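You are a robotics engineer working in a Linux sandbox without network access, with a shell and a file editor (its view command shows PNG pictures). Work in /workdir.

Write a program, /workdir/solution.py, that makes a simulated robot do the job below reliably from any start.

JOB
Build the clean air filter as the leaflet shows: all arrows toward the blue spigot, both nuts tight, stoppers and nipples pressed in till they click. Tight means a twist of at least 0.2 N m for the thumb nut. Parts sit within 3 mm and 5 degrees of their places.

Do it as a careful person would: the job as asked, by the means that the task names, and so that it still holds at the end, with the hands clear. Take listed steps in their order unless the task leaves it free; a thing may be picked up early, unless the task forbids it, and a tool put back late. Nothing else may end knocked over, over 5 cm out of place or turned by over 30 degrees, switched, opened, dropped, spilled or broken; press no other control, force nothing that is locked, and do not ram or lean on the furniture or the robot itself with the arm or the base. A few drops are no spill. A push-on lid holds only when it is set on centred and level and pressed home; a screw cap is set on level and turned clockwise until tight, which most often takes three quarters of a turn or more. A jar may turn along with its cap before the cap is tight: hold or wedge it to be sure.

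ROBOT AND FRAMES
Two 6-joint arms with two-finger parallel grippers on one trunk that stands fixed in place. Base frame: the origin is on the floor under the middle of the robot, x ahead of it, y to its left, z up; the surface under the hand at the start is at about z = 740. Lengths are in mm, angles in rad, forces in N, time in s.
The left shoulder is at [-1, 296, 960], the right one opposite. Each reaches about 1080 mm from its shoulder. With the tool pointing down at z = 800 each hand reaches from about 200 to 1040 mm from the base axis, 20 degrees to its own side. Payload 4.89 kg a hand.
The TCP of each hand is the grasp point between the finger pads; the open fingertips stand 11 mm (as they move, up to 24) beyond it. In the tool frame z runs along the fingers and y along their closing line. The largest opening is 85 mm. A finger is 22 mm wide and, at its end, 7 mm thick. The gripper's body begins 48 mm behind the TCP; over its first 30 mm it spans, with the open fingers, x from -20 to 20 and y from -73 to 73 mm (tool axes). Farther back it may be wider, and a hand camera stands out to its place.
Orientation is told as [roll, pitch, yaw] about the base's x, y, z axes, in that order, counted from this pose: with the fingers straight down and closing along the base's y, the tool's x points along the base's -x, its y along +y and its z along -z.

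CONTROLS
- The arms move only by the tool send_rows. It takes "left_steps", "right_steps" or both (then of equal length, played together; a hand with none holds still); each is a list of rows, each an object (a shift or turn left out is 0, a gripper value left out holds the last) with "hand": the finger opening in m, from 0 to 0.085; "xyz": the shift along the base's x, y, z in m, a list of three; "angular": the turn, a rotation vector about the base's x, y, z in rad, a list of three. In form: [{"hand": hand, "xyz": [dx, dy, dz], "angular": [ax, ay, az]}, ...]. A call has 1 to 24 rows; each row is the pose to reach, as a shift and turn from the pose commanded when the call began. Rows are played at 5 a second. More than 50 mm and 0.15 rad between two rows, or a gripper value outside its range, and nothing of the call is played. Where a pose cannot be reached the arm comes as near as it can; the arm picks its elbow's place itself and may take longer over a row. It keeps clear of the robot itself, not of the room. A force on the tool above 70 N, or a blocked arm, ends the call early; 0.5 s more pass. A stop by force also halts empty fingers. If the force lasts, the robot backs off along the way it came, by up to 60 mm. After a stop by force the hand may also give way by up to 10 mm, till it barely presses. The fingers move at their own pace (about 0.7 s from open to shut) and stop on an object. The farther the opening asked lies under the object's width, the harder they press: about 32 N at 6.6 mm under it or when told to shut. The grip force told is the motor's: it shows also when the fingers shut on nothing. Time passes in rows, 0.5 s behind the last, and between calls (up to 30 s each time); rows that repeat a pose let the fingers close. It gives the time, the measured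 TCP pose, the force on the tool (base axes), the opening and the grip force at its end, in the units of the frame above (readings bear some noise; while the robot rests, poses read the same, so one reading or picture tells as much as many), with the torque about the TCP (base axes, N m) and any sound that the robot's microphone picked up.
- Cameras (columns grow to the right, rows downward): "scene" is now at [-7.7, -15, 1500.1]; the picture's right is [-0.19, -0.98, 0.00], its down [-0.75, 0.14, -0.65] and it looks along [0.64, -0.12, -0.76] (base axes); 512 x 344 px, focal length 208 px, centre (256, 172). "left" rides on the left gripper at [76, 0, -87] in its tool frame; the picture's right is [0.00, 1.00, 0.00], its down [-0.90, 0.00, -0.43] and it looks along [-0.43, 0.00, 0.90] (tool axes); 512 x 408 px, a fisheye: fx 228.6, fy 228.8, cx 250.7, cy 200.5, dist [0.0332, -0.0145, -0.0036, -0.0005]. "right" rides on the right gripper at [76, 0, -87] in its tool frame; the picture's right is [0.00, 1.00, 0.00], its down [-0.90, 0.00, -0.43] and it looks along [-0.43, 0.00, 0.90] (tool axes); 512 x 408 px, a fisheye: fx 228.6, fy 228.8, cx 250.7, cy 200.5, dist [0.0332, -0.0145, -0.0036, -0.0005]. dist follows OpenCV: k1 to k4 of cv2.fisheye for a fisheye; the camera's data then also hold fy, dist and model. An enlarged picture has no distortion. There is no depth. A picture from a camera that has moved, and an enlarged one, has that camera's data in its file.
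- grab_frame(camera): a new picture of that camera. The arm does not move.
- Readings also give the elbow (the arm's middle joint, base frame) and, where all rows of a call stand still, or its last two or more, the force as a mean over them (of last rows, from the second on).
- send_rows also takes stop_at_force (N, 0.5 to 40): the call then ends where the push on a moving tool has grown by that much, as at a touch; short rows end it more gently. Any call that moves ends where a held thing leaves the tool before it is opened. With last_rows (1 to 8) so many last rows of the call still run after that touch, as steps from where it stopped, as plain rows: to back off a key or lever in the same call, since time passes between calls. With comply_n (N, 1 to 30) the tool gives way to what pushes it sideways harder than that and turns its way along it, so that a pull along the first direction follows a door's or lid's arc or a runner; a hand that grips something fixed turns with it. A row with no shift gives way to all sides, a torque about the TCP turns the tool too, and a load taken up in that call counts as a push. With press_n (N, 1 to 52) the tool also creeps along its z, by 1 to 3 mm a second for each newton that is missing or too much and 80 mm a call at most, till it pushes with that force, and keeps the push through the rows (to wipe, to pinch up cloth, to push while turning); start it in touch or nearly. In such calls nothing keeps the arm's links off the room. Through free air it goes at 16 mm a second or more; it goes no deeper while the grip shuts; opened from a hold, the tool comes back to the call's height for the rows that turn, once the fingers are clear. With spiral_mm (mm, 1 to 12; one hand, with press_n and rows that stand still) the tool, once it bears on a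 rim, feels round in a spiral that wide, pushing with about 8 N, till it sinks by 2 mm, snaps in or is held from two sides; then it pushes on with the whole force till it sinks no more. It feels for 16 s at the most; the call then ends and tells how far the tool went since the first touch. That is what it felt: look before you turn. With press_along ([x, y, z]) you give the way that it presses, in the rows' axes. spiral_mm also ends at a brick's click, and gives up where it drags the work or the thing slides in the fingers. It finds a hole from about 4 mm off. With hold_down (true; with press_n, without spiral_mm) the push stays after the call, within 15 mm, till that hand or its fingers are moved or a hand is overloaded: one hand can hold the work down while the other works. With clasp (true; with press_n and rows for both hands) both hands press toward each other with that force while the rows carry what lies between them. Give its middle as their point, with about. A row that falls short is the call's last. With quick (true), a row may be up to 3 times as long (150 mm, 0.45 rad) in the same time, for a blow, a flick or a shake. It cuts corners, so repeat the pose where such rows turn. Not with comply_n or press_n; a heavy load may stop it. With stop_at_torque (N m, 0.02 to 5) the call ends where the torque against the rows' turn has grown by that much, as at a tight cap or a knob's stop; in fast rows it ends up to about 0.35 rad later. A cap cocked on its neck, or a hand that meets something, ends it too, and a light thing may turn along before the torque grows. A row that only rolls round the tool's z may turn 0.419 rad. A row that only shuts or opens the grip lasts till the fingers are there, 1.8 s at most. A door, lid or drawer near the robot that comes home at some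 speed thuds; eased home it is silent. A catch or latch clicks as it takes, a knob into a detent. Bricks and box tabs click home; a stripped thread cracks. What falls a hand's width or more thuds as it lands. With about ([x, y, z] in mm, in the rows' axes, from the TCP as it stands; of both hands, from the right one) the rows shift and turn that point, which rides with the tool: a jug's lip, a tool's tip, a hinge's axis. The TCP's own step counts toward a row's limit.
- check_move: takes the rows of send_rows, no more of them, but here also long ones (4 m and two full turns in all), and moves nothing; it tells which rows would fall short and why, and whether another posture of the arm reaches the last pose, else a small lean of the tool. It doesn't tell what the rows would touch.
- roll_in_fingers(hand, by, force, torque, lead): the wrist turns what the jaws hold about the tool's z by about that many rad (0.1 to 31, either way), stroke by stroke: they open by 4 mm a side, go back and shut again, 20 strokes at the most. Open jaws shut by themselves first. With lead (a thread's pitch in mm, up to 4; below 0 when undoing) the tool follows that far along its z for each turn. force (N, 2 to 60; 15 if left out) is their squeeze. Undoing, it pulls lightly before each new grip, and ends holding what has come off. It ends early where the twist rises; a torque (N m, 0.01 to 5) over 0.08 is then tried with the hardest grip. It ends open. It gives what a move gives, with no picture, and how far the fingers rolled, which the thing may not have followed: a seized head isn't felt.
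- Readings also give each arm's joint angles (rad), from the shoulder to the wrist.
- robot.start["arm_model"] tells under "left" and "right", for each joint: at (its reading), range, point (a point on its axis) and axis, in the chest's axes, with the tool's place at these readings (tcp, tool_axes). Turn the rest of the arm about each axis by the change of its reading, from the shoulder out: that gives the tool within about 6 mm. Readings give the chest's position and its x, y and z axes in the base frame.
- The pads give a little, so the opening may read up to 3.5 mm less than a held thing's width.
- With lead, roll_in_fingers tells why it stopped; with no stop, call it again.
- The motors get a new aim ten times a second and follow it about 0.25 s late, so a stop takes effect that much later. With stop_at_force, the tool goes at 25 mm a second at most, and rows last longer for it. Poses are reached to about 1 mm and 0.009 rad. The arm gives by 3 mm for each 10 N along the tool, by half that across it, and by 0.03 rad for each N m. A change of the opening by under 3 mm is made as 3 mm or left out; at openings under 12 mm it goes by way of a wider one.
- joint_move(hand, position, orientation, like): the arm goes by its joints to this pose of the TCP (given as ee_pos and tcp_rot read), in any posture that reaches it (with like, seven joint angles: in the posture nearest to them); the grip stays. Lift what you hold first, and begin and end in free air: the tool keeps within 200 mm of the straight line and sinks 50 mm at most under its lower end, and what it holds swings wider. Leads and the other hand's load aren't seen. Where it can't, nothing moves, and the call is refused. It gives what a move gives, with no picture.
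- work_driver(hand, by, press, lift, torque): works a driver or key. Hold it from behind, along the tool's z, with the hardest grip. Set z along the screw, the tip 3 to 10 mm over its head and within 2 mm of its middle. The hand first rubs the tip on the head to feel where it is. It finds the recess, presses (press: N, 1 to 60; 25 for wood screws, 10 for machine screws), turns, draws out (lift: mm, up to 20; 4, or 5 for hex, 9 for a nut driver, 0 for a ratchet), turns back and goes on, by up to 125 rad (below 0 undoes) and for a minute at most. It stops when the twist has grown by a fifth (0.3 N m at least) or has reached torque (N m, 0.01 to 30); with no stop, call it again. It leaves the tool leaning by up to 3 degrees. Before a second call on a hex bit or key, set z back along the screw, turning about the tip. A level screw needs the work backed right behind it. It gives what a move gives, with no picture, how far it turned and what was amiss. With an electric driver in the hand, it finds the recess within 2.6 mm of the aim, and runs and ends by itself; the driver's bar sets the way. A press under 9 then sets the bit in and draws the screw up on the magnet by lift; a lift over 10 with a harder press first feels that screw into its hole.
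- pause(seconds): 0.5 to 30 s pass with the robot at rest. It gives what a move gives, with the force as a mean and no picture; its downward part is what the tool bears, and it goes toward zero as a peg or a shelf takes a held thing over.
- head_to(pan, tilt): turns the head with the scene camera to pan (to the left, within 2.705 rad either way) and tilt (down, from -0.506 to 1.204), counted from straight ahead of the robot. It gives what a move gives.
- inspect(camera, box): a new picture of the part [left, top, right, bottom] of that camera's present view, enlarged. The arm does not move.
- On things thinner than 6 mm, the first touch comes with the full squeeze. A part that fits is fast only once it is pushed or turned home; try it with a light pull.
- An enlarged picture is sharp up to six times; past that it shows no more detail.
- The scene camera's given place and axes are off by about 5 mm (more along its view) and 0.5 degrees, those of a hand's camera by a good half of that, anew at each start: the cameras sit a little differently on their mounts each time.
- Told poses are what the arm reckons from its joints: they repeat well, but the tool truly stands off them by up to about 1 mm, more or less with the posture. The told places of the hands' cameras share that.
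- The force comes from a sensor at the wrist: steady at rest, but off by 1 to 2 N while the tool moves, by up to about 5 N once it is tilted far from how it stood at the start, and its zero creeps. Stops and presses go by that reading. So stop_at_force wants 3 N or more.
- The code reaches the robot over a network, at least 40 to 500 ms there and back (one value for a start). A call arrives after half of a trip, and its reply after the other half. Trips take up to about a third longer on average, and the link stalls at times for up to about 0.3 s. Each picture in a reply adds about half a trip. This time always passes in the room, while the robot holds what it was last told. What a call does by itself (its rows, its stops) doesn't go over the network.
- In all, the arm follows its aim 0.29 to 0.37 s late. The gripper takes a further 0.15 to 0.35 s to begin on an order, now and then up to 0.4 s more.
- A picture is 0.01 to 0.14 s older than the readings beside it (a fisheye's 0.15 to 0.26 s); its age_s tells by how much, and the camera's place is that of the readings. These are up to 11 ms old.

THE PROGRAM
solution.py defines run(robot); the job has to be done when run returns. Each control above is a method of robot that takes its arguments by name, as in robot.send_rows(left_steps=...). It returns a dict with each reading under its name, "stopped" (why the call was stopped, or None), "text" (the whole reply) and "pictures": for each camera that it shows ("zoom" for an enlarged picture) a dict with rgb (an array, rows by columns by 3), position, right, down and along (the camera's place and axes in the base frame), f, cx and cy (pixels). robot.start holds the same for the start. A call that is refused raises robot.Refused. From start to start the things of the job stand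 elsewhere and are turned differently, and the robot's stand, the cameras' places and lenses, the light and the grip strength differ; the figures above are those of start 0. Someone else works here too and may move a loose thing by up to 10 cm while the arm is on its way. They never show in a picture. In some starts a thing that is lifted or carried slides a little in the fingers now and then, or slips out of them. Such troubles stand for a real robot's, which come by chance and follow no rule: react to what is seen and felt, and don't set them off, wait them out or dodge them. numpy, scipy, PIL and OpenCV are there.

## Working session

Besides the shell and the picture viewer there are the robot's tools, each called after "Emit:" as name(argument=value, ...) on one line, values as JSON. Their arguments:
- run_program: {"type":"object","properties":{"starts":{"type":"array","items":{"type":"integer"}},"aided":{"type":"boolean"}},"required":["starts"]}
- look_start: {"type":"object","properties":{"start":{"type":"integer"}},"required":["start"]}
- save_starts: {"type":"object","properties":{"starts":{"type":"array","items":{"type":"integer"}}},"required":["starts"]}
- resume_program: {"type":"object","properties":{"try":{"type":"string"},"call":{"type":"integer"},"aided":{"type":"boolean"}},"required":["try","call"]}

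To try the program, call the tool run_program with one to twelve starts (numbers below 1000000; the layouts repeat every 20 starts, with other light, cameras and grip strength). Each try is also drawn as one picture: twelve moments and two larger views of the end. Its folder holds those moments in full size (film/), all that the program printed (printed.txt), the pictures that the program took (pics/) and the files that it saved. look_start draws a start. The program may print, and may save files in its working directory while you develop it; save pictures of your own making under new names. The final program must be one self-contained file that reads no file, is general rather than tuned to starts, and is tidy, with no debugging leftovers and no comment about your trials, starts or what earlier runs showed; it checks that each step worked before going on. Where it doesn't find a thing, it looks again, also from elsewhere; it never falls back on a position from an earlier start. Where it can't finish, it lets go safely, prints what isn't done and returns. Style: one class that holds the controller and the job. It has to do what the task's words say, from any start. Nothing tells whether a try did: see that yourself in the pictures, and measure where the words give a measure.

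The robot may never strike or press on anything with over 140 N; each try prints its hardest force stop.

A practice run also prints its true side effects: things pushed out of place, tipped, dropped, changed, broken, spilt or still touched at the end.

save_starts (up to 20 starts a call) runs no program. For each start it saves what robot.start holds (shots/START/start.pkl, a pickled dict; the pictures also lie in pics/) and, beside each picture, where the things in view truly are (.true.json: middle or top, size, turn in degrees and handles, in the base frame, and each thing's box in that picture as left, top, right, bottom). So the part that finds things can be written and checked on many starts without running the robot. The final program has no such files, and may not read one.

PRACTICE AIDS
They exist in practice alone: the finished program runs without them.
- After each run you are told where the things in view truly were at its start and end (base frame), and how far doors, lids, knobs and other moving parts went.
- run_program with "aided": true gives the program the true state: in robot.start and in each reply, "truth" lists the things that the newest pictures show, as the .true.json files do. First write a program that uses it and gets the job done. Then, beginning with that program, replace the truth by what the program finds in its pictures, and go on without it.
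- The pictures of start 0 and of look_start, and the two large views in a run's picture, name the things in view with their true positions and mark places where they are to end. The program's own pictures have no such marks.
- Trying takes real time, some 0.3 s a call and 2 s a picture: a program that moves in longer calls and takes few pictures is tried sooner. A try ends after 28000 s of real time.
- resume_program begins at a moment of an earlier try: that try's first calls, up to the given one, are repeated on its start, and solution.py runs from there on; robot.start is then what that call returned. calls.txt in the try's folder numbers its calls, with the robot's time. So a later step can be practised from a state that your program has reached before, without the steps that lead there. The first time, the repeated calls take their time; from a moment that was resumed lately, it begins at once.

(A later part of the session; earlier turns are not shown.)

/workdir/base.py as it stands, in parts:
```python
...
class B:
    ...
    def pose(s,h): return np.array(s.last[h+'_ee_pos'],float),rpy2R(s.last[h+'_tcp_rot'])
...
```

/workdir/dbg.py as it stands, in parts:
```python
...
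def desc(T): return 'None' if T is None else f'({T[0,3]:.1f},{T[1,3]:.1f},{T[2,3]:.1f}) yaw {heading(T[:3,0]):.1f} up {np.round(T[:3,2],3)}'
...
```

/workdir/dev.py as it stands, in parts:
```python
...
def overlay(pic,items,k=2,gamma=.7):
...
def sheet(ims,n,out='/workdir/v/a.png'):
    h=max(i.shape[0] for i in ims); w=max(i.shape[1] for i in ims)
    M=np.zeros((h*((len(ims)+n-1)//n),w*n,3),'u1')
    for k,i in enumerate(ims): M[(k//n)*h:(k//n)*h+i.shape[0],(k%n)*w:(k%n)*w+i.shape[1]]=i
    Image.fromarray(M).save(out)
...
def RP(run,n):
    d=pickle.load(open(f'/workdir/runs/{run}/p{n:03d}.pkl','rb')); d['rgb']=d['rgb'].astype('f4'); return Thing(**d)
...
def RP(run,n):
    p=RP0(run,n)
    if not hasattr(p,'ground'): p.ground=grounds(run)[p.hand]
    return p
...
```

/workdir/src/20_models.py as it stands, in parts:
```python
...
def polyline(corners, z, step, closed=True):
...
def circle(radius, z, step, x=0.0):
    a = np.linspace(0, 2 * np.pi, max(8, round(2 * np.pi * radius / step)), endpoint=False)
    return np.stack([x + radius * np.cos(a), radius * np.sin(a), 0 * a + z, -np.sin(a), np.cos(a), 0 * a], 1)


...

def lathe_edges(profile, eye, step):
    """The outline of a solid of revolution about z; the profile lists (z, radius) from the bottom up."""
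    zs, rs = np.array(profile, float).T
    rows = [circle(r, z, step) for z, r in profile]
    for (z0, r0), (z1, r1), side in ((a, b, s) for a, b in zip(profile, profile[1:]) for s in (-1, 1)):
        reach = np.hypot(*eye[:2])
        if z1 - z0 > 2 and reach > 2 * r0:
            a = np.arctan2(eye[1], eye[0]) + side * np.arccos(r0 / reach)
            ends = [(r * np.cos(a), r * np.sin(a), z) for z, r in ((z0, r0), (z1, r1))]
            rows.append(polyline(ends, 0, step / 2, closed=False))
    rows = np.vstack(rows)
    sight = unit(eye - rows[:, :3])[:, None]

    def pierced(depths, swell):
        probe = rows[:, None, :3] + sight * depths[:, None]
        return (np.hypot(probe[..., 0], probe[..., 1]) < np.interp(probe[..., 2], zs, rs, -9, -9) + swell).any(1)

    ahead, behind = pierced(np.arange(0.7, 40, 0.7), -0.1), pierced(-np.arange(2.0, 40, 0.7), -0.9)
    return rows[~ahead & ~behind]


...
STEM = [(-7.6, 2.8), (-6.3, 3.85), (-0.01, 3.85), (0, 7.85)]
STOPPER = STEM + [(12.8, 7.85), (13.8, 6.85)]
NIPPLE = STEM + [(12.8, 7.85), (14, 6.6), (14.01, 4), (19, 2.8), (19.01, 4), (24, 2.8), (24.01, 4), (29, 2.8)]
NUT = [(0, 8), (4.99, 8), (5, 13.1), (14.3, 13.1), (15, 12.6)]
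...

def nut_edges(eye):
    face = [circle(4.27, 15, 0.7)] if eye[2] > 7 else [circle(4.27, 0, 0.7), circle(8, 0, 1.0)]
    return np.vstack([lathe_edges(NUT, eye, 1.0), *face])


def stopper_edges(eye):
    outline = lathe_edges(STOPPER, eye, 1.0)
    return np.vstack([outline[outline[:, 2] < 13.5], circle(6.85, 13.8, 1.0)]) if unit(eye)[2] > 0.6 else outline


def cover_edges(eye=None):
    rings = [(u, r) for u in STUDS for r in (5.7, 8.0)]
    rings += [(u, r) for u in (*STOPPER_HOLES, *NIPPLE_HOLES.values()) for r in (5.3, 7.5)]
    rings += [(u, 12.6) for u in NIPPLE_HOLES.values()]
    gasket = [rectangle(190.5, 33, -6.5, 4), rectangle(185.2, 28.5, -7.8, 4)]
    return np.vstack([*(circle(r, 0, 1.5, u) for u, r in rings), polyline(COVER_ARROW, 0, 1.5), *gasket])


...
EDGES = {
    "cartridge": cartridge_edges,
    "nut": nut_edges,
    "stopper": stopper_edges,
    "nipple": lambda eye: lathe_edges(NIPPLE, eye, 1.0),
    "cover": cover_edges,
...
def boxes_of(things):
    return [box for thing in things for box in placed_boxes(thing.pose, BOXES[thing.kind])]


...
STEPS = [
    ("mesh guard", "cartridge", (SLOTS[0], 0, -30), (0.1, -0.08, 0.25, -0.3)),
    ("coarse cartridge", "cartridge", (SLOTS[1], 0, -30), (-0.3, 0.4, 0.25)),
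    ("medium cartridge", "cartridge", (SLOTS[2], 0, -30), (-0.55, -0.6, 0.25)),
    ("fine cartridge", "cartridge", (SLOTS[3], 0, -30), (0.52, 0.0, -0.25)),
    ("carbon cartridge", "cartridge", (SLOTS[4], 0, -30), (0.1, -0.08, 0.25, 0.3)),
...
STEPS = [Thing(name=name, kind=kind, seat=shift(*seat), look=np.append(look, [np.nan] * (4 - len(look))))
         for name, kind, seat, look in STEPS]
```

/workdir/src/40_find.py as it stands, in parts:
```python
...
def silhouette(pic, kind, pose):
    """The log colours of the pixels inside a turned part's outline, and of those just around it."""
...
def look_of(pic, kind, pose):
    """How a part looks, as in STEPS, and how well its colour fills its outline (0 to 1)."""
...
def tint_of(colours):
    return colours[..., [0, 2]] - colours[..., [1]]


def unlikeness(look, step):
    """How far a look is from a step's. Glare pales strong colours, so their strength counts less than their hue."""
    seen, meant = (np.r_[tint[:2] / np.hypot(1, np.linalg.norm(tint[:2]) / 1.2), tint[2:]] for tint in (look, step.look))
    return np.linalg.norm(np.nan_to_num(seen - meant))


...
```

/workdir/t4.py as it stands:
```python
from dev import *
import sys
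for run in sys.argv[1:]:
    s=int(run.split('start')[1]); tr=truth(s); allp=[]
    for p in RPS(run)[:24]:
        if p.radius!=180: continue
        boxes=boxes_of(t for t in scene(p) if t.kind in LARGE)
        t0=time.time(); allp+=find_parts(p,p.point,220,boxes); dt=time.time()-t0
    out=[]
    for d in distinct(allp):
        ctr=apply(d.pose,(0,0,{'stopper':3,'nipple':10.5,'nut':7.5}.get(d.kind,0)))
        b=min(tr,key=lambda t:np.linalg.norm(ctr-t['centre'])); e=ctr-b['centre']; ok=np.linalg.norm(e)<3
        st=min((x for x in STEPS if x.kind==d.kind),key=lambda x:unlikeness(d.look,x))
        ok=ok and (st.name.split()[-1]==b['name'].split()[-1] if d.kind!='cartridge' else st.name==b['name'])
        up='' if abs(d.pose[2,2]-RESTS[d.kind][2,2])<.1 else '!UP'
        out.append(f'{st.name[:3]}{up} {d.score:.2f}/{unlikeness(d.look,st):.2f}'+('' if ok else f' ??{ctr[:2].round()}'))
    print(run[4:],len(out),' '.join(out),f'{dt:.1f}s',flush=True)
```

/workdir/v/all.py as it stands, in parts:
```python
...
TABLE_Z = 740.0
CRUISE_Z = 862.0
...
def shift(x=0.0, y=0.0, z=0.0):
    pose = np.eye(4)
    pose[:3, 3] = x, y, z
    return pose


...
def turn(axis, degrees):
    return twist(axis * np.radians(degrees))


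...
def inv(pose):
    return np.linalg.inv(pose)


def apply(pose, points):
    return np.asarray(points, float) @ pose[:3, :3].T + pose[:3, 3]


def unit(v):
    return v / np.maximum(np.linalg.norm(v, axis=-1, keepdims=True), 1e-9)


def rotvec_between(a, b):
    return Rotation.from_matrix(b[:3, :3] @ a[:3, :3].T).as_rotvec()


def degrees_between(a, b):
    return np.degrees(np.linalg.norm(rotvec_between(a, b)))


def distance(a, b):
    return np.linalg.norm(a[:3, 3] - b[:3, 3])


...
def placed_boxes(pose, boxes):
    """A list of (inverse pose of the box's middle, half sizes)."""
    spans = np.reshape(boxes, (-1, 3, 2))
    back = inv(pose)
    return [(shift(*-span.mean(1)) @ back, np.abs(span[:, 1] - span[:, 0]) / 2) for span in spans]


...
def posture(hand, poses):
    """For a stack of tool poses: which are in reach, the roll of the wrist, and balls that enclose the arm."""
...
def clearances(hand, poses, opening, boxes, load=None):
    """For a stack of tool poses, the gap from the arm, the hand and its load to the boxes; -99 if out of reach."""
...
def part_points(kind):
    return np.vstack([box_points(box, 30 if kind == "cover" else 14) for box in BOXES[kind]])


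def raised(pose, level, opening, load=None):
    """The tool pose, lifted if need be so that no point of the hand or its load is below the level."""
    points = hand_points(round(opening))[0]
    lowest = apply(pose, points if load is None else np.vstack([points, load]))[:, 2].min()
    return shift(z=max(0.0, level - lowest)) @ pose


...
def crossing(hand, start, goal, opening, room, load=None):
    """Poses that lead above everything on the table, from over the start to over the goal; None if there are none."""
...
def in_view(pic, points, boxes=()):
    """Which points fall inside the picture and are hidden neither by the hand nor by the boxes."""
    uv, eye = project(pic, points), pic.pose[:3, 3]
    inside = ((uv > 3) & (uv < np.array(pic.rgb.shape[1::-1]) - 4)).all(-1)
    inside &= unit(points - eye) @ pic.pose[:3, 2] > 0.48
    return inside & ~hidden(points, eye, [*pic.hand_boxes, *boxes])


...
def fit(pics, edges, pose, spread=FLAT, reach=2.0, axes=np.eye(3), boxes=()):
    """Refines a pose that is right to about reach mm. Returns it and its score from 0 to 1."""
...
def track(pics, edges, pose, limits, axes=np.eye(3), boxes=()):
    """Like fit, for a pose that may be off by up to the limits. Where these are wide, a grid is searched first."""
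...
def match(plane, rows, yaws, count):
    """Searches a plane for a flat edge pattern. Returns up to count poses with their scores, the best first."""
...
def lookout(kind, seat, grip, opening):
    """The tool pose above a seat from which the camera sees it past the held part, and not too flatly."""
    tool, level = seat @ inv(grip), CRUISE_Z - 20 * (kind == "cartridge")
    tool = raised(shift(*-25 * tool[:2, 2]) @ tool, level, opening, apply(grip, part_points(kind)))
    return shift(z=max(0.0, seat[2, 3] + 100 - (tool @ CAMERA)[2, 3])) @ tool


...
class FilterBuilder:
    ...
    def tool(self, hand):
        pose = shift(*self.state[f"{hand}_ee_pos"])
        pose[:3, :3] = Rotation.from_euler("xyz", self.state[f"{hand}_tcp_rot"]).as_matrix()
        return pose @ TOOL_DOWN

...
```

```bash
cd /workdir && cat > t15.py <<'E'
from dev import *
L=[('013_start202',89,14),('013_start202',92,14),('013_start205',96,15),('013_start208',118,15),('013_start216',98,15),('013_start216',103,15),('013_start202',82,None),('013_start216',95,None)]
ims=[]
for run,n,k in L:
    p=RP(run,n)
    if k: T=p.fixtures['housing']@STEPS[k].seat@shift(z=.7); T,sc=fit([p],EDGES['nipple'],T,(1.5,1.5,.3,0,0,.5)); it=[('nipple',T,f'{sc:.2f}')]
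    elif p.held: it=[('nipple',p.tool@p.held[1])]
    else: it=[(t['kind'],t['pose']) for t in p.loose]
    ims.append(cv2.resize(overlay(p,it,1),(400,400)))
sheet(ims,4)
E
python3 t15.py; sed -n '/PLAN red nipple/,/TROUBLE/p' runs/013_start202/log.txt | head -12 | cut -c1-200;  sed -n '/PLAN blue nipple/,$p' runs/013_start216/log.txt | cut -c1-200 | head -50
```

```text
PLAN red nipple at [516.59  53.96 748.  ] up [-0.71 -0.71 -0.  ] right w16 o30 tilt 40>50 cam high cost 10.0 direct 0.6s #305
  [80] #307 t950 confirm nipple fill 0.89 [ 1.31 -0.14 -0.25   nan] 0.87 d [-0.05 -0.21  0.  ] r [ 0.   -0.   -0.26] 
  [80] #310 t959 grasp nipple 16.00 d [ 0.61 -0.77 -0.06] r [-0.3   0.12 -0.1 ] 
  [81] #314 t967 seat cover 0.91 d [-0.5  -0.04  0.  ] r [ 0.    0.   -0.05] 
  [82] #315 t967 grip nipple 0.49 d [-0.93 -0.06 -0.68] r [-0.03 -0.63 -0.04] 
TROUBLE [83] #316 t967.4 red nipple: it is not seen between the fingers; tool (698.6,-204.8,891.4) yaw 90.2 up [ 0.    0.77 -0.64] w 16.0
PLAN red nipple at [484.22  46.32 748.  ] up [-1.  0.  0.] right w16 o30 tilt 40>50 cam high cost 10.1 direct 0.4s #326
  [86] #328 t994 confirm nipple fill 0.86 [ 1.31 -0.17 -0.24   nan] 0.87 d [0.91 2.12 0.  ] r [-0.   -0.   -0.13] 
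  [86] #331 t1002 grasp nipple 16.00 d [ 0.65  0.01 -0.26] r [ 0.22  0.41 -0.2 ] 
  [87] #334 t1010 seat cover 0.88 d [0.24 0.43 0.  ] r [0.   0.   0.09] 
  [88] #335 t1010 grip nipple 0.78 d [-1.06  0.43 -1.01] r [ 0.   -0.57  0.01] 
  [88] #338 t1015 insert nipple -0.08 d [-0.1  -0.54 -0.08] r [-0.04 -0.01 -0.22] F [1.5, 1.5, 3.6] z 841.3
PLAN blue nipple at [632.07  16.3  748.  ] up [-0.53 -0.85  0.  ] right w19.25 o33.25 tilt 25>25 cam low cost 9.6 relay [461.91 -36.76 748.  ] 5.7s #373
  [95] #375 t1095 confirm nipple fill 0.77 [-0.42  0.5  -0.12   nan] 0.79 d [ 0.27 -1.21  0.  ] r [ 0.   -0.   -0.96] 
  [95] #380 t1105 grasp nipple 0.00 d [1.4  1.38 3.94] r [-0.06 -0.35 -0.28] 
TROUBLE [96] #382 t1107.1 blue nipple: the fingers did not close on it; tool (629.9,23.8,777.0) yaw -143.9 up [ 0.4  -0.15 -0.91] w 32.8
  [97] #385 t1112 seat cover 0.91 d [ 0.41 -0.08  0.  ] r [ 0.    0.   -0.02] 
  [98] #386 t1112 seated nipple fill 0.17 unl 0.40 0.47 d [ 2.52  0.1  -0.02] r [0. 0. 0.] 
SURVEY BEGIN [98] lost_at [628.54   9.22 748.  ] ['blue nipple']
SURVEY t 1115.6 [99] blue ni 631,13 0.72 MISSING []
PLAN blue nipple at [630.79  12.64 748.  ] up [-0.47 -0.88  0.  ] right w20.875 o34.875 tilt 30>30 cam low cost 11.0 relay [461.91 -36.76 748.  ] 6.0s #388
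  [100] #390 t1127 confirm nipple fill 0.68 [-0.42  0.51 -0.18   nan] 0.80 d [-0.19 -0.21  0.  ] r [ 0.  -0.  -0.5] 
  [100] #393 t1134 grasp nipple 13.20 d [0.14 0.21 1.12] r [ 0.21  0.   -0.19] 
TROUBLE [101] #395 t1136.0 blue nipple: the fingers did not close on it; tool (629.1,10.6,767.4) yaw -157.9 up [ 0.46  0.19 -0.86] w 34.8
  [102] #398 t1141 seat cover 0.91 d [0.01 0.   0.  ] r [ 0.    0.   -0.01] 
  [103] #399 t1141 seated nipple fill 0.06 unl 0.49 0.51 d [ 2.04  0.   -0.  ] r [0. 0. 0.] 
SURVEY BEGIN [103] lost_at [627.25   6.28 748.  ] ['blue nipple']
SURVEY t 1144.3 [104] blue ni 627,10 0.79 MISSING []
PLAN blue nipple at [627.08  10.08 748.  ] up [-0.81 -0.59 -0.  ] right w19.25 o33.25 tilt 15>15 cam low cost 7.1 relay [461.91 -36.76 748.  ] 2.9s #401
  [105] #403 t1152 confirm nipple fill 0.98 [-0.46  0.53 -0.01   nan] 0.77 d [-0.23 -0.09  0.  ] r [-0.    0.   -0.92] 
  [105] #406 t1160 grasp nipple 8.00 d [ 0.13 -0.11 -0.03] r [ 0.03 -0.18 -0.04] 
TROUBLE [106] #408 t1161.5 blue nipple: the fingers did not close on it; tool (629.5,9.4,767.0) yaw -170.9 up [ 0.26  0.04 -0.96] w 33.5
  [107] #411 t1166 seat cover 0.92 d [-0.06 -0.06  0.  ] r [0.   0.   0.02] 
  [108] #412 t1166 seated nipple fill 0.09 unl 0.50 0.50 d [ 1.84  0.21 -0.02] r [ 0.  0. -0.] 
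SURVEY BEGIN [108] lost_at [621.12   5.96 748.  ] ['blue nipple']
LOOKFALLEN [110] [621.12   5.96 740.  ] ['blue nipple']
  [113] #422 t1188 fallen nipple 0.82 d [621.48  10.92 748.02] r [ 122.98    8.9  -122.98] (621.5,10.9,748.0) yaw 160.8 up [-0.99 -0.14  0.  ]
  [117] #431 t1217 examine nipple 0.77 d [ 0.15 -0.06 -0.77] r [0.   0.   0.39] (621.6,10.9,747.2) yaw -8.8 up [-0.99 -0.15  0.  ]
SURVEY t 1216.7 [117] blue ni 622,11 0.77 MISSING []
PLAN blue nipple at [621.63  10.86 747.25] up [-0.99 -0.15  0.  ] right w16 o30 tilt 15>15 cam low cost 6.9 relay [461.91 -36.76 748.  ] 1.8s #431
  [118] #433 t1224 confirm nipple fill 0.58 [-0.42  0.51 -0.15   nan] 0.82 d [-0.13  0.08  0.  ] r [-0.    0.   -0.06] 
  [118] #438 t1234 grasp nipple 16.00 d [ 0.35 -0.43  0.12] r [-0.35  0.46 -0.37] 
  [119] #441 t1238 grip nipple 0.74 d [-0.1  -0.39 -0.14] r [-0.01 -0.21 -0.05] 
PLAN blue nipple at [461.91 -36.76 748.  ] up [-0.71  0.71  0.  ] right w16 o30 tilt 40>50 cam high cost 10.4 direct 0.7s #447
  [120] #449 t1252 confirm nipple fill 0.79 [-0.49  0.52 -0.1    nan] 0.89 d [-1.87 -1.65  0.  ] r [-0.   -0.   -0.14] 
  [120] #452 t1260 grasp nipple 15.50 d [-0.6   0.31 -0.06] r [-0.1  -0.29  0.27] 
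  [121] #456 t1269 seat cover 0.87 d [-0.03  0.4   0.  ] r [0.   0.   0.08] 
  [122] #457 t1269 grip nipple 0.84 d [0.51 0.01 0.3 ] r [-0.02  0.05 -0.03] 
  [122] #462 t1276 insert nipple -1.21 d [ 0.21 -0.3  -1.21] r [ 0.24 -0.35 -0.37] F [2.9, 0.2, 1.2] z 841.2
  [123] #466 t1284 seated nipple fill 0.20 unl 0.12 0.68 d [-0.18 -0.63  0.01] r [ 0.    0.   -0.01] 
   #468 t1290.0 send_rows ['heard: snap']
  [123] #468 t1290 press nipple 1.00 d [ 0.16  0.16 -0.27] r [-0.29 -0.23  0.15] F [-0.9, 0.0, 3.0] z 869.8
END t 1299.1 fitted 16 cpu 143.372586239
```

View /workdir/v/a.png

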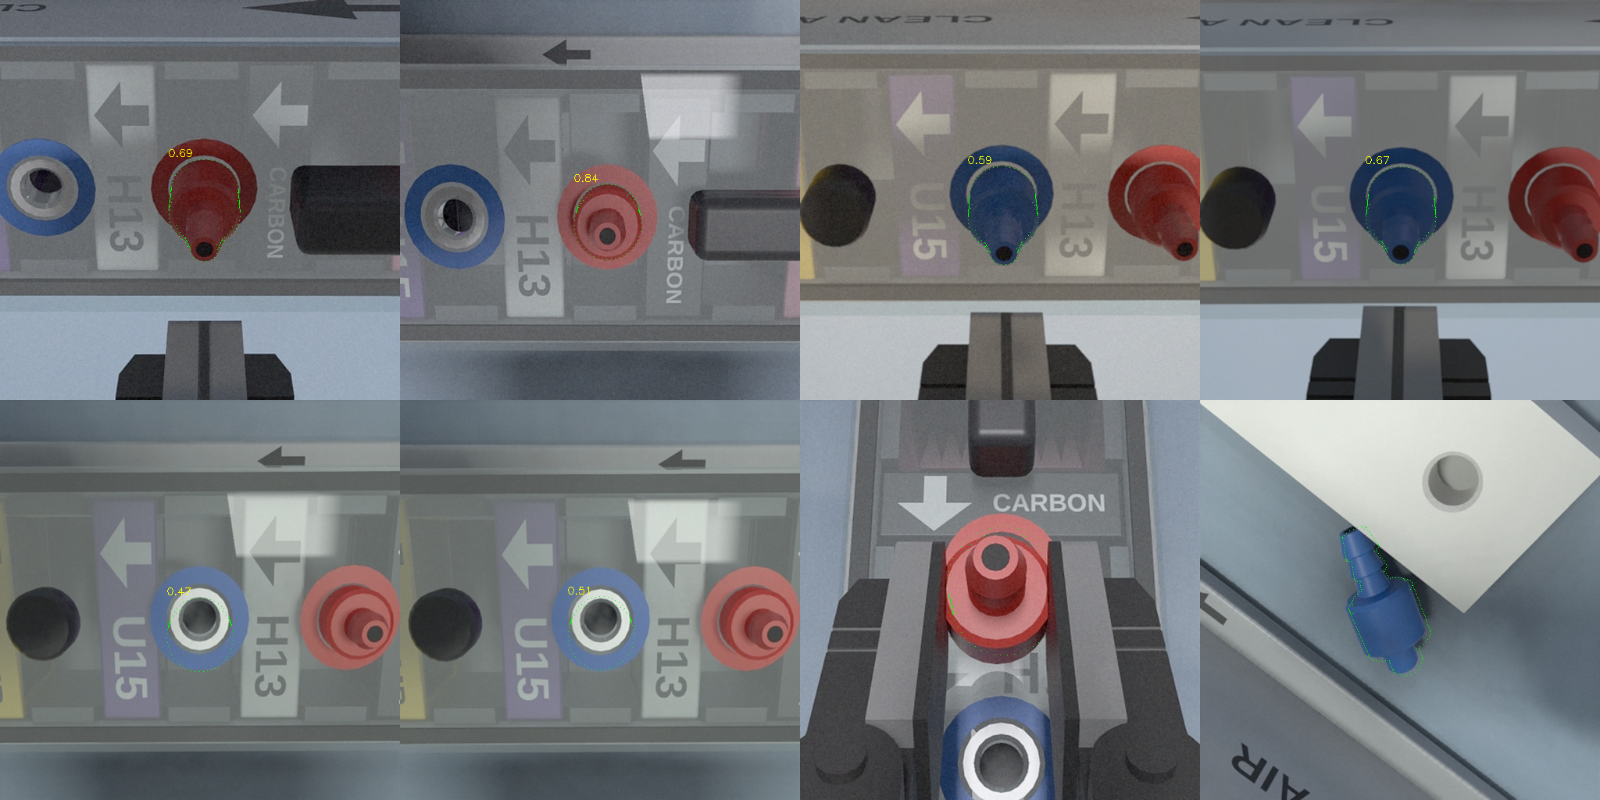

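```bash
cd /workdir && cat t14.py; cat > t15.py <<'E'
from dev import *
import re
def recs(pat):
    for f in sorted(glob.glob('runs/013_*/log.txt')):
        for l in open(f):
            m=re.match(r'\s+\[(\d+)\] #\d+ t\d+ '+pat,l)
            if m: yield f.split('/')[1],int(m.group(1)),l
ims=[]
for run,n,l in list(recs('grip nipple'))[:8]:
    p=RP(run,n); T=p.tool@p.held[1]
    T,sc=track([p],EDGES['nipple'],T,(6,1.5,1.5,1,12,1),(p.tool@turn(Y,-35))[:3,:3])
    e=lambda eye: np.vstack([EDGES['nipple'](eye),circle(1.7,29,.7),circle(2.8,29,.7),circle(6.6,14,1)])
    ims.append(cv2.resize(overlay(p,[(e,T,f'{sc:.2f}')],2),(500,500),interpolation=cv2.INTER_AREA))
sheet(ims,4)
E
python3 t15.py
```

```text
from dev import *
import re
from scipy.optimize import minimize
data=[]
for f in sorted(glob.glob('runs/011_*/log.txt')):
    run=f.split('/')[1]
    for l in open(f):
        m=re.match(r'\s+\[(\d+)\] #\d+ t\d+ (confirm) (stopper) ([\d.]+)',l)
        if m and float(m[4])>.5:
            p=RP(run,int(m[1])); things=scene(p); part=min((t for t in things if t.kind=='stopper'),key=lambda t:np.linalg.norm(middle_of(t)-p.point))
            pose,sc=track([p],EDGES['stopper'],part.pose,(9,9,0,0,0,12))
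            if sc>.5: data.append((p,pose))
data=data[:16]
def score(v):
    rs,ls,ch,rh,lh,c2=v; prof=[(-ls,rs-ch),(-ls+1.2*ch,rs),(-.01,rs),(0,rh),(lh-c2,rh),(lh,rh-c2)]
    return np.mean([fit([p],lambda e:lathe_edges(prof,e,1.0),pose,(2,2,0,0,0,2),1.0)[1] for p,pose in data])
v=np.array([4,8,1.2,8,14,1.]); best=score(v); print(best)
for it in range(2):
    for i in range(6):
        for d in (.15,-.15):
            while True:
                w=v.copy(); w[i]+=d; s=score(w)
                if s>best+.002: v,best=w,s
                else: break
    print(v,best)
```

View /workdir/v/a.png

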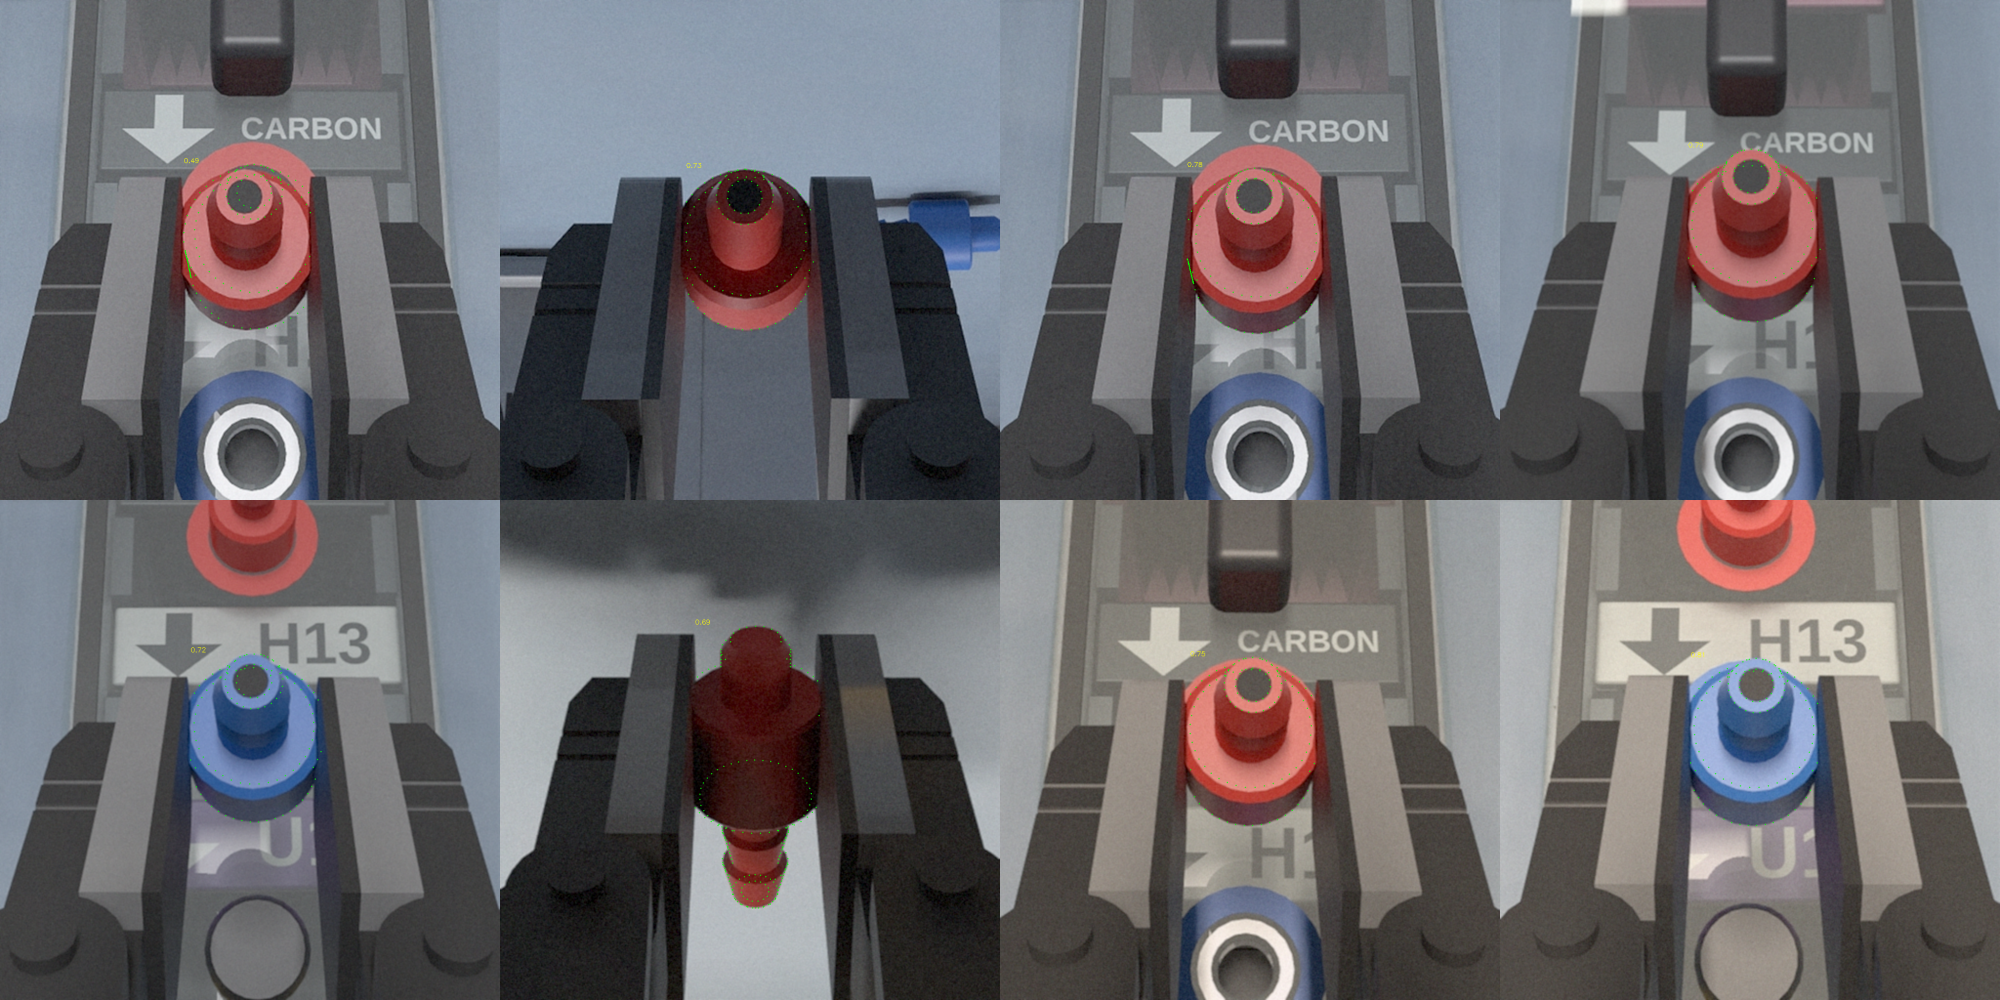

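```bash
cd /workdir && python3 - <<'E'
import re
f='src/20_models.py'; s=open(f).read()
s=s.replace('''def lathe_edges(profile, eye, step):
    """The outline of a solid of revolution about z; the profile lists (z, radius) from the bottom up."""
    zs, rs = np.array(profile, float).T
    rows = [circle(r, z, step) for z, r in profile]
''','''def lathe_edges(profile, eye, faces=()):
    """The outline of a solid of revolution about z, and what shows of the circles on its faces.

    The profile and the faces list (z, radius); the profile from the bottom up.
    """
    zs, rs = np.array(profile, float).T
    rows = [circle(r, z, 1.0) for z, r in profile]
''')
s=s.replace('''rows.append(polyline(ends, 0, step / 2, closed=False))
    rows = np.vstack(rows)
''','''rows.append(polyline(ends, 0, 0.5, closed=False))
    rim_count = sum(map(len, rows))
    rows = np.vstack(rows + [circle(r, z, 0.7) for z, r in faces])
''')
s=s.replace("    return rows[~ahead & ~behind]","    behind[rim_count:] = False\n    return rows[~ahead & ~behind]")
a=s.index('def nut_edges'); b=s.index('def cover_edges')
s=s[:a]+'''def nut_edges(eye):
    return lathe_edges(NUT, eye, [(15, 4.27)] if eye[2] > 7 else [(0, 4.27), (0, 8)])


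def stopper_edges(eye):
    return lathe_edges(STOPPER[:-1], eye, STOPPER[-1:]) if unit(eye)[2] > 0.6 else lathe_edges(STOPPER, eye)


def nipple_edges(eye):
    return lathe_edges(NIPPLE, eye, [(29, 1.75), (29, 2.8), (14, 6.7)] if unit(eye)[2] > 0.6 else [])


'''+s[b:]
s=s.replace('lambda eye: lathe_edges(NIPPLE, eye, 1.0)','nipple_edges')
open(f,'w').write(s)
E
cat > t15.py <<'E'
from dev import *
import re
def recs(pat,g='013'):
    for f in sorted(glob.glob(f'runs/{g}_*/log.txt')):
        for l in open(f):
            m=re.match(r'\s+\[(\d+)\] #\d+ t\d+ '+pat,l)
            if m: yield f.split('/')[1],int(m.group(1)),l
if __name__=='__main__':
    data=[]
    for run,n,l in list(recs('grip nipple')):
        p=RP(run,n); T=p.tool@p.held[1]
        if unit(apply(inv(T),p.pose[:3,3]))[2]<.6: continue
        ax=(p.tool@turn(Y,-35))[:3,:3]
        T,sc=track([p],EDGES['nipple'],T,(6,1.5,1.5,1,12,1),ax); data.append((p,T,ax)); print(run,n,round(sc,2),l.split('grip')[1][:50].strip())
    def score(v):
        rb,zt,rt,zh,rh,ch,rbarb=v; prof=STEM+[(zh-ch,7.85),(zh,rh),(zh+.01,rbarb),(19,2.8),(19.01,rbarb),(24,2.8),(24.01,rbarb),(zt,rt)]
        return np.mean([fit([p],lambda e:lathe_edges(prof,e,[(zt,rb),(zt,rt),(zh,rh)]),pose,(2,.5,.5,.3,4,.3),1.0,ax)[1] for p,pose,ax in data[:12]])
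    v=np.array([1.75,29,2.8,14,6.7,1.2,4]); best=score(v); print(best)
    for it in range(2):
        for i in range(7):
            for d in (.1,-.1):
                while True:
                    w=v.copy(); w[i]+=d; s=score(w)
                    if s>best+.002: v,best=w,s
                    else: break
        print(v,best)
E
python3 t15.py
```

```text
013_start202 82 0.43 nipple 0.49 d [-0.93 -0.06 -0.68] r [-0.03 -0.63
013_start202 84 0.68 nipple 0.73 d [-0.24 -1.28 -0.12] r [-0.04  0.26
013_start202 88 0.63 nipple 0.78 d [-1.06  0.43 -1.01] r [ 0.   -0.57
013_start204 91 0.67 nipple 0.79 d [-0.04 -0.33 -0.22] r [-0.04 -0.33
013_start204 95 0.67 nipple 0.72 d [-0.08 -0.4  -0.02] r [-0.05  0.32
013_start205 91 0.66 nipple 0.75 d [-0.03 -0.31 -0.04] r [0.06 0.39 0.
013_start205 95 0.68 nipple 0.81 d [-0.11 -0.26 -0.06] r [-0.01  0.26
013_start208 95 0.65 nipple 0.74 d [-0.21 -0.08 -0.34] r [-0.01  0.12
013_start208 117 0.6 nipple 0.74 d [-0.74 -0.45 -0.52] r [ 0.02 -0.54
013_start212 84 0.73 nipple 0.79 d [0.22 0.44 0.31] r [0.1  0.73 0.12]
013_start212 87 0.67 nipple 0.75 d [-0.1   0.23  0.05] r [0.07 0.5  0.
013_start212 90 0.64 nipple 0.70 d [-0.27  0.02 -0.15] r [-0.06 -0.13
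013_start216 89 0.62 nipple 0.63 d [2.55 0.21 1.9 ] r [0.05 9.92 0.05]
013_start216 119 0.68 nipple 0.74 d [-0.1  -0.39 -0.14] r [-0.01 -0.21
013_start216 122 0.71 nipple 0.84 d [0.51 0.01 0.3 ] r [-0.02  0.05 -0.
0.648626073339611
[ 1.75 29.    2.8  14.    7.    1.1   4.  ] 0.8006598025427945
[ 1.75 29.3   2.8  13.7   6.9   1.1   4.  ] 0.8605032614212984
```

```bash
cd /workdir && python3 - <<'E'
f='src/20_models.py'; s=open(f).read()
s=s.replace("NIPPLE = STEM + [(12.8, 7.85), (14, 6.6), (14.01, 4), (19, 2.8), (19.01, 4), (24, 2.8), (24.01, 4), (29, 2.8)]","NIPPLE = STOPPER + [(13.81, 4), (19, 2.8), (19.01, 4), (24, 2.8), (24.01, 4), (29.2, 2.8)]")
s=s.replace("[(29, 1.75), (29, 2.8), (14, 6.7)]","[(29.2, 1.75), NIPPLE[-1], STOPPER[-1]]")
open(f,'w').write(s)
E
cat > t16.py <<'E'
from t15 import *
for run,n,l in recs('grip nipple'):
    p=RP(run,n); T=p.tool@p.held[1]; ax=(p.tool@turn(Y,-35))[:3,:3]
    T1,sc=track([p],EDGES['nipple'],T,(6,1.5,1.5,1,12,1),ax); print(round(sc,2),(inv(T)@T1)[:3,3],round(degrees_between(T,T1),1),end=' | ')
print()
def chk(p,step):
    seat=p.fixtures['housing']@step.seat@shift(z=.7); pose,sc=fit([p],EDGES[step.kind],seat,(1.5,1.5,.3,0,0,.5))
    look,fill=look_of(p,step.kind,pose); ins,_=silhouette(p,step.kind,pose); t=tint_of(ins-p.ground)
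    return sc,distance(pose,seat),fill,unlikeness(look,step),unlikeness(np.r_[look[:2],np.nan,np.nan],step)
R={}
for kind in ('nipple','stopper'):
  for run,n,l in recs('seated '+kind):
    p=RP(run,n); k=len(p.fitted); neg=run.endswith('216') and n in(98,103,108)
    R.setdefault((kind,not neg),[]).append(chk(p,STEPS[k]))
  for run,n,l in recs('seat cover'):
    p=RP(run,n); k=len(p.fitted)
    if k<11 and run[-3:] in('202','204','205','208','212','216'):
      for st in STEPS[11:]:
        if st.kind==kind and in_view(p,apply(p.fixtures['housing']@st.seat,part_points(kind))).all(): R.setdefault((kind,False),[]).append(chk(p,st))
  for run,n,l in recs('seated stopper'):
    p=RP(run,n); k=len(p.fitted)
    for st in STEPS[k+1:]:
        if st.kind==kind and in_view(p,apply(p.fixtures['housing']@st.seat,part_points(kind))).all(): R.setdefault((kind,False),[]).append(chk(p,st))
for k,v in R.items(): print(k,len(v),'\n',np.percentile(v,[0,10,50,90,100],axis=0).T)
E
python3 t16.py; python3 t4.py 2>&1 | tail -12
```

```text
0.42 [-1.18  0.64 -0.15] 1.5 | 0.79 [-0.28  1.28 -0.05] 0.3 | 0.84 [-1.57 -0.42  0.45] 0.2 | 0.86 [-0.33  0.32  0.69] 0.1 | 0.87 [-0.18  0.44  0.16] 0.7 | 0.68 [-0.03  0.03  0.24] 0.6 | 0.87 [-0.17  0.34  0.28] 0.6 | 0.88 [-0.23  0.27  0.23] 0.3 | 0.85 [-0.54  0.09  0.54] 0.3 | 0.65 [-0.26 -0.05 -1.04] 3.5 | 0.82 [-1.02  0.44  0.4 ] 0.3 | 0.91 [ 0.32 -0.45 -0.22] 0.5 | 0.76 [-0.17 -0.17 -0.06] 1.0 | 0.84 [-0.37 -0.01  0.14] 0.8 | 0.64 [ 0.21 -0.67 -0.57] 0.3 | 0.8 [0.27 0.45 0.28] 0.6 | 0.73 [-0.35  0.39  0.12] 0.4 | 0.92 [ 0.45 -0.    0.5 ] 0.1 | 
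('nipple', True) 77 
 [[0.59 0.67 0.72 0.89 0.9 ]
 [0.08 0.2  0.42 0.61 0.96]
 [0.05 0.09 0.2  0.37 0.42]
 [0.07 0.1  0.17 0.34 0.34]
 [0.04 0.06 0.09 0.33 0.34]]
('nipple', False) 3 
 [[0.34 0.34 0.36 0.39 0.39]
 [0.55 0.55 0.56 0.58 0.59]
 [0.33 0.33 0.34 0.35 0.36]
 [0.62 0.62 0.62 0.62 0.62]
 [0.61 0.61 0.61 0.61 0.61]]
('stopper', True) 18 
 [[0.67 0.68 0.71 0.75 0.76]
 [0.24 0.52 0.8  1.23 1.9 ]
 [0.99 0.99 1.   1.   1.  ]
 [0.04 0.07 0.11 0.17 0.17]
 [0.01 0.02 0.06 0.1  0.13]]
('stopper', False) 10 
 [[0.21 0.25 0.33 0.44 0.47]
 [0.09 0.27 0.66 1.32 1.39]
 [0.05 0.07 0.13 0.22 0.26]
 [0.22 0.22 0.25 0.39 0.51]
 [0.02 0.03 0.05 0.26 0.38]]
```

```bash
cd /workdir && cat t4.py | head -30; cat > t17.py <<'E'
from t15 import *
p=RP('013_start202',82); T=p.tool@p.held[1]; ax=(p.tool@turn(Y,-35))[:3,:3]
for lim in [(6,1.5,1.5,1,12,1),(6,1.5,4.5,1,12,1),(6,4.5,4.5,1,12,1),(9,4.5,6,5,20,5)]:
    T1,sc=track([p],EDGES['nipple'],T,lim,ax); print(lim,round(sc,2),ax.T@(T1-T)[:3,3],ax.T@np.degrees(rotvec_between(T,T1)))
for kind in ('nipple','stopper'):
  out=[]
  for run,n,l in recs('grip '+kind):
    p=RP(run,n); T=p.tool@p.held[1]; ax=(p.tool@turn(Y,-35))[:3,:3]; r=[]
    for lim in [(6,1.5,1.5,1,12,1),(6,1.5,4.5,1,12,1)]:
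        T1,sc=track([p],EDGES[kind],T,lim,ax); r+=[sc,*(ax.T@(T1-T)[:3,3]),(ax.T@np.degrees(rotvec_between(T,T1)))[1]]
    print(kind,run[-3:],n,np.array(r))
E
python3 t17.py
```

```text
from dev import *
import sys
for run in sys.argv[1:]:
    s=int(run.split('start')[1]); tr=truth(s); allp=[]
    for p in RPS(run)[:24]:
        if p.radius!=180: continue
        boxes=boxes_of(t for t in scene(p) if t.kind in LARGE)
        t0=time.time(); allp+=find_parts(p,p.point,220,boxes); dt=time.time()-t0
    out=[]
    for d in distinct(allp):
        ctr=apply(d.pose,(0,0,{'stopper':3,'nipple':10.5,'nut':7.5}.get(d.kind,0)))
        b=min(tr,key=lambda t:np.linalg.norm(ctr-t['centre'])); e=ctr-b['centre']; ok=np.linalg.norm(e)<3
        st=min((x for x in STEPS if x.kind==d.kind),key=lambda x:unlikeness(d.look,x))
        ok=ok and (st.name.split()[-1]==b['name'].split()[-1] if d.kind!='cartridge' else st.name==b['name'])
        up='' if abs(d.pose[2,2]-RESTS[d.kind][2,2])<.1 else '!UP'
        out.append(f'{st.name[:3]}{up} {d.score:.2f}/{unlikeness(d.look,st):.2f}'+('' if ok else f' ??{ctr[:2].round()}'))
    print(run[4:],len(out),' '.join(out),f'{dt:.1f}s',flush=True)
(6, 1.5, 1.5, 1, 12, 1) 0.42 [-1.18 -0.64 -0.16] [ 0.12 -1.5   0.03]
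(6, 1.5, 4.5, 1, 12, 1) 0.78 [-1.2  -1.   -1.16] [-0.09  0.45 -0.03]
(6, 4.5, 4.5, 1, 12, 1) 0.83 [-1.25 -1.04 -0.06] [-0.01  0.31 -0.  ]
(9, 4.5, 6, 5, 20, 5) 0.89 [-1.23 -1.04 -0.78] [-1.27  0.41  4.68]
nipple 202 82 [ 0.42 -1.18 -0.64 -0.16 -1.5   0.78 -1.2  -1.   -1.16  0.45]
nipple 202 84 [ 0.79 -0.28 -1.28 -0.02  0.3   0.79 -0.28 -1.28 -0.06  0.3 ]
nipple 202 88 [ 0.84 -1.39  0.42 -0.85 -0.17  0.91 -1.34  0.45 -1.82 -0.02]
nipple 204 91 [ 0.86 -0.14 -0.32 -0.75  0.04  0.9  -0.14 -0.32 -1.57  0.19]
nipple 204 95 [ 0.87 -0.13 -0.44 -0.21  0.46  0.86 -0.13 -0.44 -0.4   0.5 ]
nipple 205 88 [ 0.68 -0.21  0.03  0.11  0.63  0.69 -0.16  0.03  1.29 -0.25]
nipple 205 91 [ 0.87 -0.09 -0.34 -0.31  0.53  0.88 -0.09 -0.34 -0.74  0.58]
nipple 205 95 [ 0.88 -0.16 -0.27 -0.29  0.3   0.89 -0.16 -0.27 -0.62  0.35]
nipple 208 95 [ 0.85 -0.39 -0.09 -0.66  0.33  0.87 -0.39 -0.08 -1.44  0.48]
nipple 208 114 [ 0.65 -0.19 -1.04 -0.18 -3.43  0.64 -0.18 -1.03 -0.48 -2.53]
nipple 208 117 [ 0.82 -0.88 -0.44 -0.65  0.24  0.85 -0.88 -0.44 -1.4   0.34]
nipple 212 84 [0.91 0.25 0.45 0.29 0.42 0.92 0.25 0.45 0.51 0.4 ]
nipple 212 87 [ 0.76 -0.12  0.22 -0.02  0.91  0.76 -0.12  0.22 -0.03  0.92]
nipple 212 90 [ 0.84 -0.32  0.01 -0.23  0.09  0.84 -0.32  0.02 -0.42  0.12]
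nipple 216 85 [ 0.64 -0.56 -0.56  0.43 -0.23  0.67 -0.64 -0.53  1.15 -0.18]
nipple 216 89 [ 0.8   0.33 -0.45 -0.2   0.48  0.79  0.33 -0.45 -0.4   0.5 ]
nipple 216 119 [ 0.73 -0.19 -0.39 -0.31  0.39  0.78 -0.22 -0.41 -1.44  0.97]
nipple 216 122 [ 0.92  0.56  0.   -0.37  0.13  0.93  0.57  0.   -0.72  0.17]
stopper 202 70 [ 0.85  0.39  0.92 -0.59  0.56  0.9   0.45  0.93 -1.4   0.68]
stopper 202 74 [ 0.74  0.61  0.35 -0.27 -0.31  0.76  0.61  0.34 -0.89  0.11]
stopper 202 78 [ 0.6  -0.2   0.33 -0.27  1.27  0.54 -0.21  0.36 -1.04 -0.72]
stopper 204 75 [ 0.69  1.56 -0.29  0.07  1.06  0.65  1.67 -0.28  0.63  2.59]
stopper 204 78 [ 0.64 -0.5  -1.56 -0.07  0.52  0.65 -0.53 -1.59 -0.51  0.38]
stopper 204 81 [ 0.76 -0.56  0.23 -0.27  0.17  0.8  -0.52  0.2  -0.92  0.3 ]
stopper 204 84 [ 0.63  0.89 -1.47 -0.19 -2.02  0.63  0.88 -1.46 -0.58 -1.46]
stopper 204 87 [ 0.76  1.14  0.93 -0.04  1.49  0.77  1.14  0.93 -0.12  1.48]
stopper 205 70 [ 0.61  0.21 -0.8  -0.23  0.18  0.62  0.19 -0.81 -0.83  0.15]
stopper 205 73 [ 0.84 -0.05  0.03 -0.31  0.83  0.86 -0.03  0.04 -0.86  0.88]
stopper 205 76 [ 0.69  0.14 -0.48 -0.07 -0.54  0.69  0.1  -0.48 -0.54  0.08]
stopper 205 79 [ 0.82 -1.07 -0.05 -0.37  0.86  0.85 -1.03 -0.07 -1.18  0.96]
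stopper 205 82 [ 0.67  0.28 -0.12  0.04 -1.65  0.68  0.28 -0.12  0.14 -1.78]
stopper 205 85 [ 0.67  0.55 -0.71 -0.33 -1.92  0.73  0.19 -0.75 -4.57 -2.26]
stopper 208 77 [ 0.66  0.33 -0.24 -0.45  0.55  0.69  0.35 -0.22 -1.2   0.69]
stopper 208 81 [ 0.8  -0.24 -0.83 -0.16  0.65  0.82 -0.23 -0.83 -0.44  0.71]
stopper 208 85 [ 0.82 -0.54 -0.96 -0.23  1.12  0.86 -0.52 -0.96 -0.77  1.2 ]
stopper 208 88 [ 0.66  0.86 -0.58 -0.18 -2.34  0.67  0.84 -0.58 -0.48 -2.03]
stopper 208 91 [ 0.6   0.49 -0.78 -0.37 -2.31  0.68  0.35 -0.79 -1.89 -0.51]
stopper 212 68 [ 0.72 -0.21  0.71 -0.24  0.07  0.73 -0.24  0.72 -0.75 -0.02]
stopper 212 72 [ 0.89 -0.33 -0.26 -0.28  0.81  0.89 -0.32 -0.25 -0.56  0.85]
stopper 212 76 [0.76 0.6  0.81 0.04 0.33 0.76 0.6  0.81 0.09 0.29]
stopper 212 80 [ 0.81  0.27  0.04 -0.08  0.58  0.81  0.27  0.05 -0.2   0.59]
stopper 216 71 [ 0.7   0.32 -0.6  -0.26  0.24  0.73  0.28 -0.59 -0.95  0.09]
stopper 216 74 [ 0.81  0.49  0.36 -0.21  0.42  0.82  0.53  0.38 -0.75  0.5 ]
stopper 216 78 [ 0.79  0.69  0.2  -0.43  0.61  0.85  0.78  0.21 -1.37  0.75]
stopper 216 82 [ 0.7   0.05  0.02 -0.46  0.57  0.8   0.2   0.05 -2.12  0.78]
```

```bash
cd /workdir && grep -n -B6 -A8 "no clear way" runs/013_start208/log.txt | cut -c1-220 | head -30; cat > t17.py <<'E'
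from t15 import *
p=RP('013_start208',75); print(desc(p.tool),p.held[0])
room=boxes_of([Thing(kind=k,pose=p.fixtures[k]) for k in('table','leaflet')])+placed_boxes(p.fixtures['table'],[(-350,350,-500,500,0,CRUISE_Z-TABLE_Z-14)])
load=apply(p.held[1],part_points('stopper'))
for lv in (0,70,160):
    T=raised(p.tool,CRUISE_Z+lv,16,load); print(T[2,3],posture('right',T[None])[:2],clearances('right',T[None],16,room,load))
seat=p.fixtures['housing']@STEPS[len(p.fitted)].seat
for a in range(0,360,20):
    g=lookout('stopper',seat@turn(Z,a),p.held[1],16); c=crossing('right',p.tool,g,16,room,load); print(a,None if c is None else len(c),clearances('right',g[None],16,room,load),end='; ')
E
python3 t17.py
```

```text
110-   #290 t1018.1 roll_in_fingers ['fingers rolled: 0.017', 'strokes: 2', 'stopped: the twist at the wrist rose to the torque asked for']
111-  [72] #290 t1018 roll nut 0.40 d [0. 0. 0.] r [0. 0. 0.] F [-1.0, -0.2, -0.5] z 847.2
112-  [73] #292 t1020 seated nut fill 0.99 unl 0.19 0.68 d [-1.02 -0.26  0.02] r [ 0.  0. -0.] 
113-PLAN stopper at [734.26 109.24 748.  ] up [-0.38  0.93  0.  ] right w16 o30 tilt 30>60 cam high cost 11.3 direct 0.5s #292
114-  [74] #294 t1026 confirm stopper fill 0.83 [ 0.08 -0.07 -0.31   nan] 0.77 d [-0.74 -0.17  0.  ] r [-0.   -0.   -0.05] 
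115-  [74] #299 t1036 grasp stopper 16.10 d [0.3  0.18 0.08] r [-0.55 -0.23  0.04] 
116:TROUBLE [75] #301 t1038.0 stopper: the right arm has no clear way; tool (726.7,126.8,799.2) yaw 112.2 up [ 0.19 -0.47 -0.86] w 16.1
117:TROUBLE [76] #303 t1040.2 stopper: the right arm has no clear way; tool (726.4,126.9,829.0) yaw 112.2 up [ 0.19 -0.47 -0.86] w 16.1
118-  [77] #306 t1046 grip stopper 0.63 d [ 0.34 -0.23 -0.01] r [-0.03  0.4  -0.05] 
119-  [78] #312 t1059 seat cover 0.82 d [-1.09 -0.12  0.  ] r [ 0.    0.   -0.22] 
120-PLAN stopper at [ 570.67 -358.01  748.  ] up [-0.83  0.56  0.  ] right w16 o30 tilt 40>50 cam high cost 10.2 direct 0.5s #312
121-  [79] #314 t1065 confirm stopper fill 0.86 [ 0.08 -0.04 -0.33   nan] 0.83 d [ 0.19 -1.1   0.  ] r [-0.   0.   0.5] 
122-  [79] #319 t1076 grasp stopper 16.10 d [ 0.08 -0.48  0.14] r [0.51 0.22 0.09] 
123-  [80] #323 t1086 seat cover 0.89 d [-0.28  0.5   0.  ] r [0.  0.  0.1] 
124-  [81] #324 t1086 grip stopper 0.81 d [-0.14 -0.83 -0.22] r [-0.1   0.64 -0.12] 
125-  [81] #328 t1094 insert stopper -0.91 d [ 0.34  0.15 -0.91] r [ 0.6   0.08 -0.06] F [-2.7, -0.9, 6.8] z 840.9
(726.70,126.80,799.20) yaw 112.22 up [ 0.19 -0.47 -0.86] stopper
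890.6 (array([False]), array([-1.89])) [-99.]
960.6 (array([False]), array([-1.89])) [-99.]
1050.6 (array([False]), array([-1.89])) [-99.]
0 None [-99.]; 20 None [-99.]; 40 None [14.]; 60 None [14.]; 80 None [14.]; 100 None [-99.]; 120 None [-99.]; 140 None [14.]; 160 None [14.]; 180 None [14.]; 200 None [14.]; 220 None [14.]; 240 None [-99.]; 260 None [-99.]; 280 None [-99.]; 300 None [-99.]; 320 None [-99.]; 340 None [-99.]; 
```

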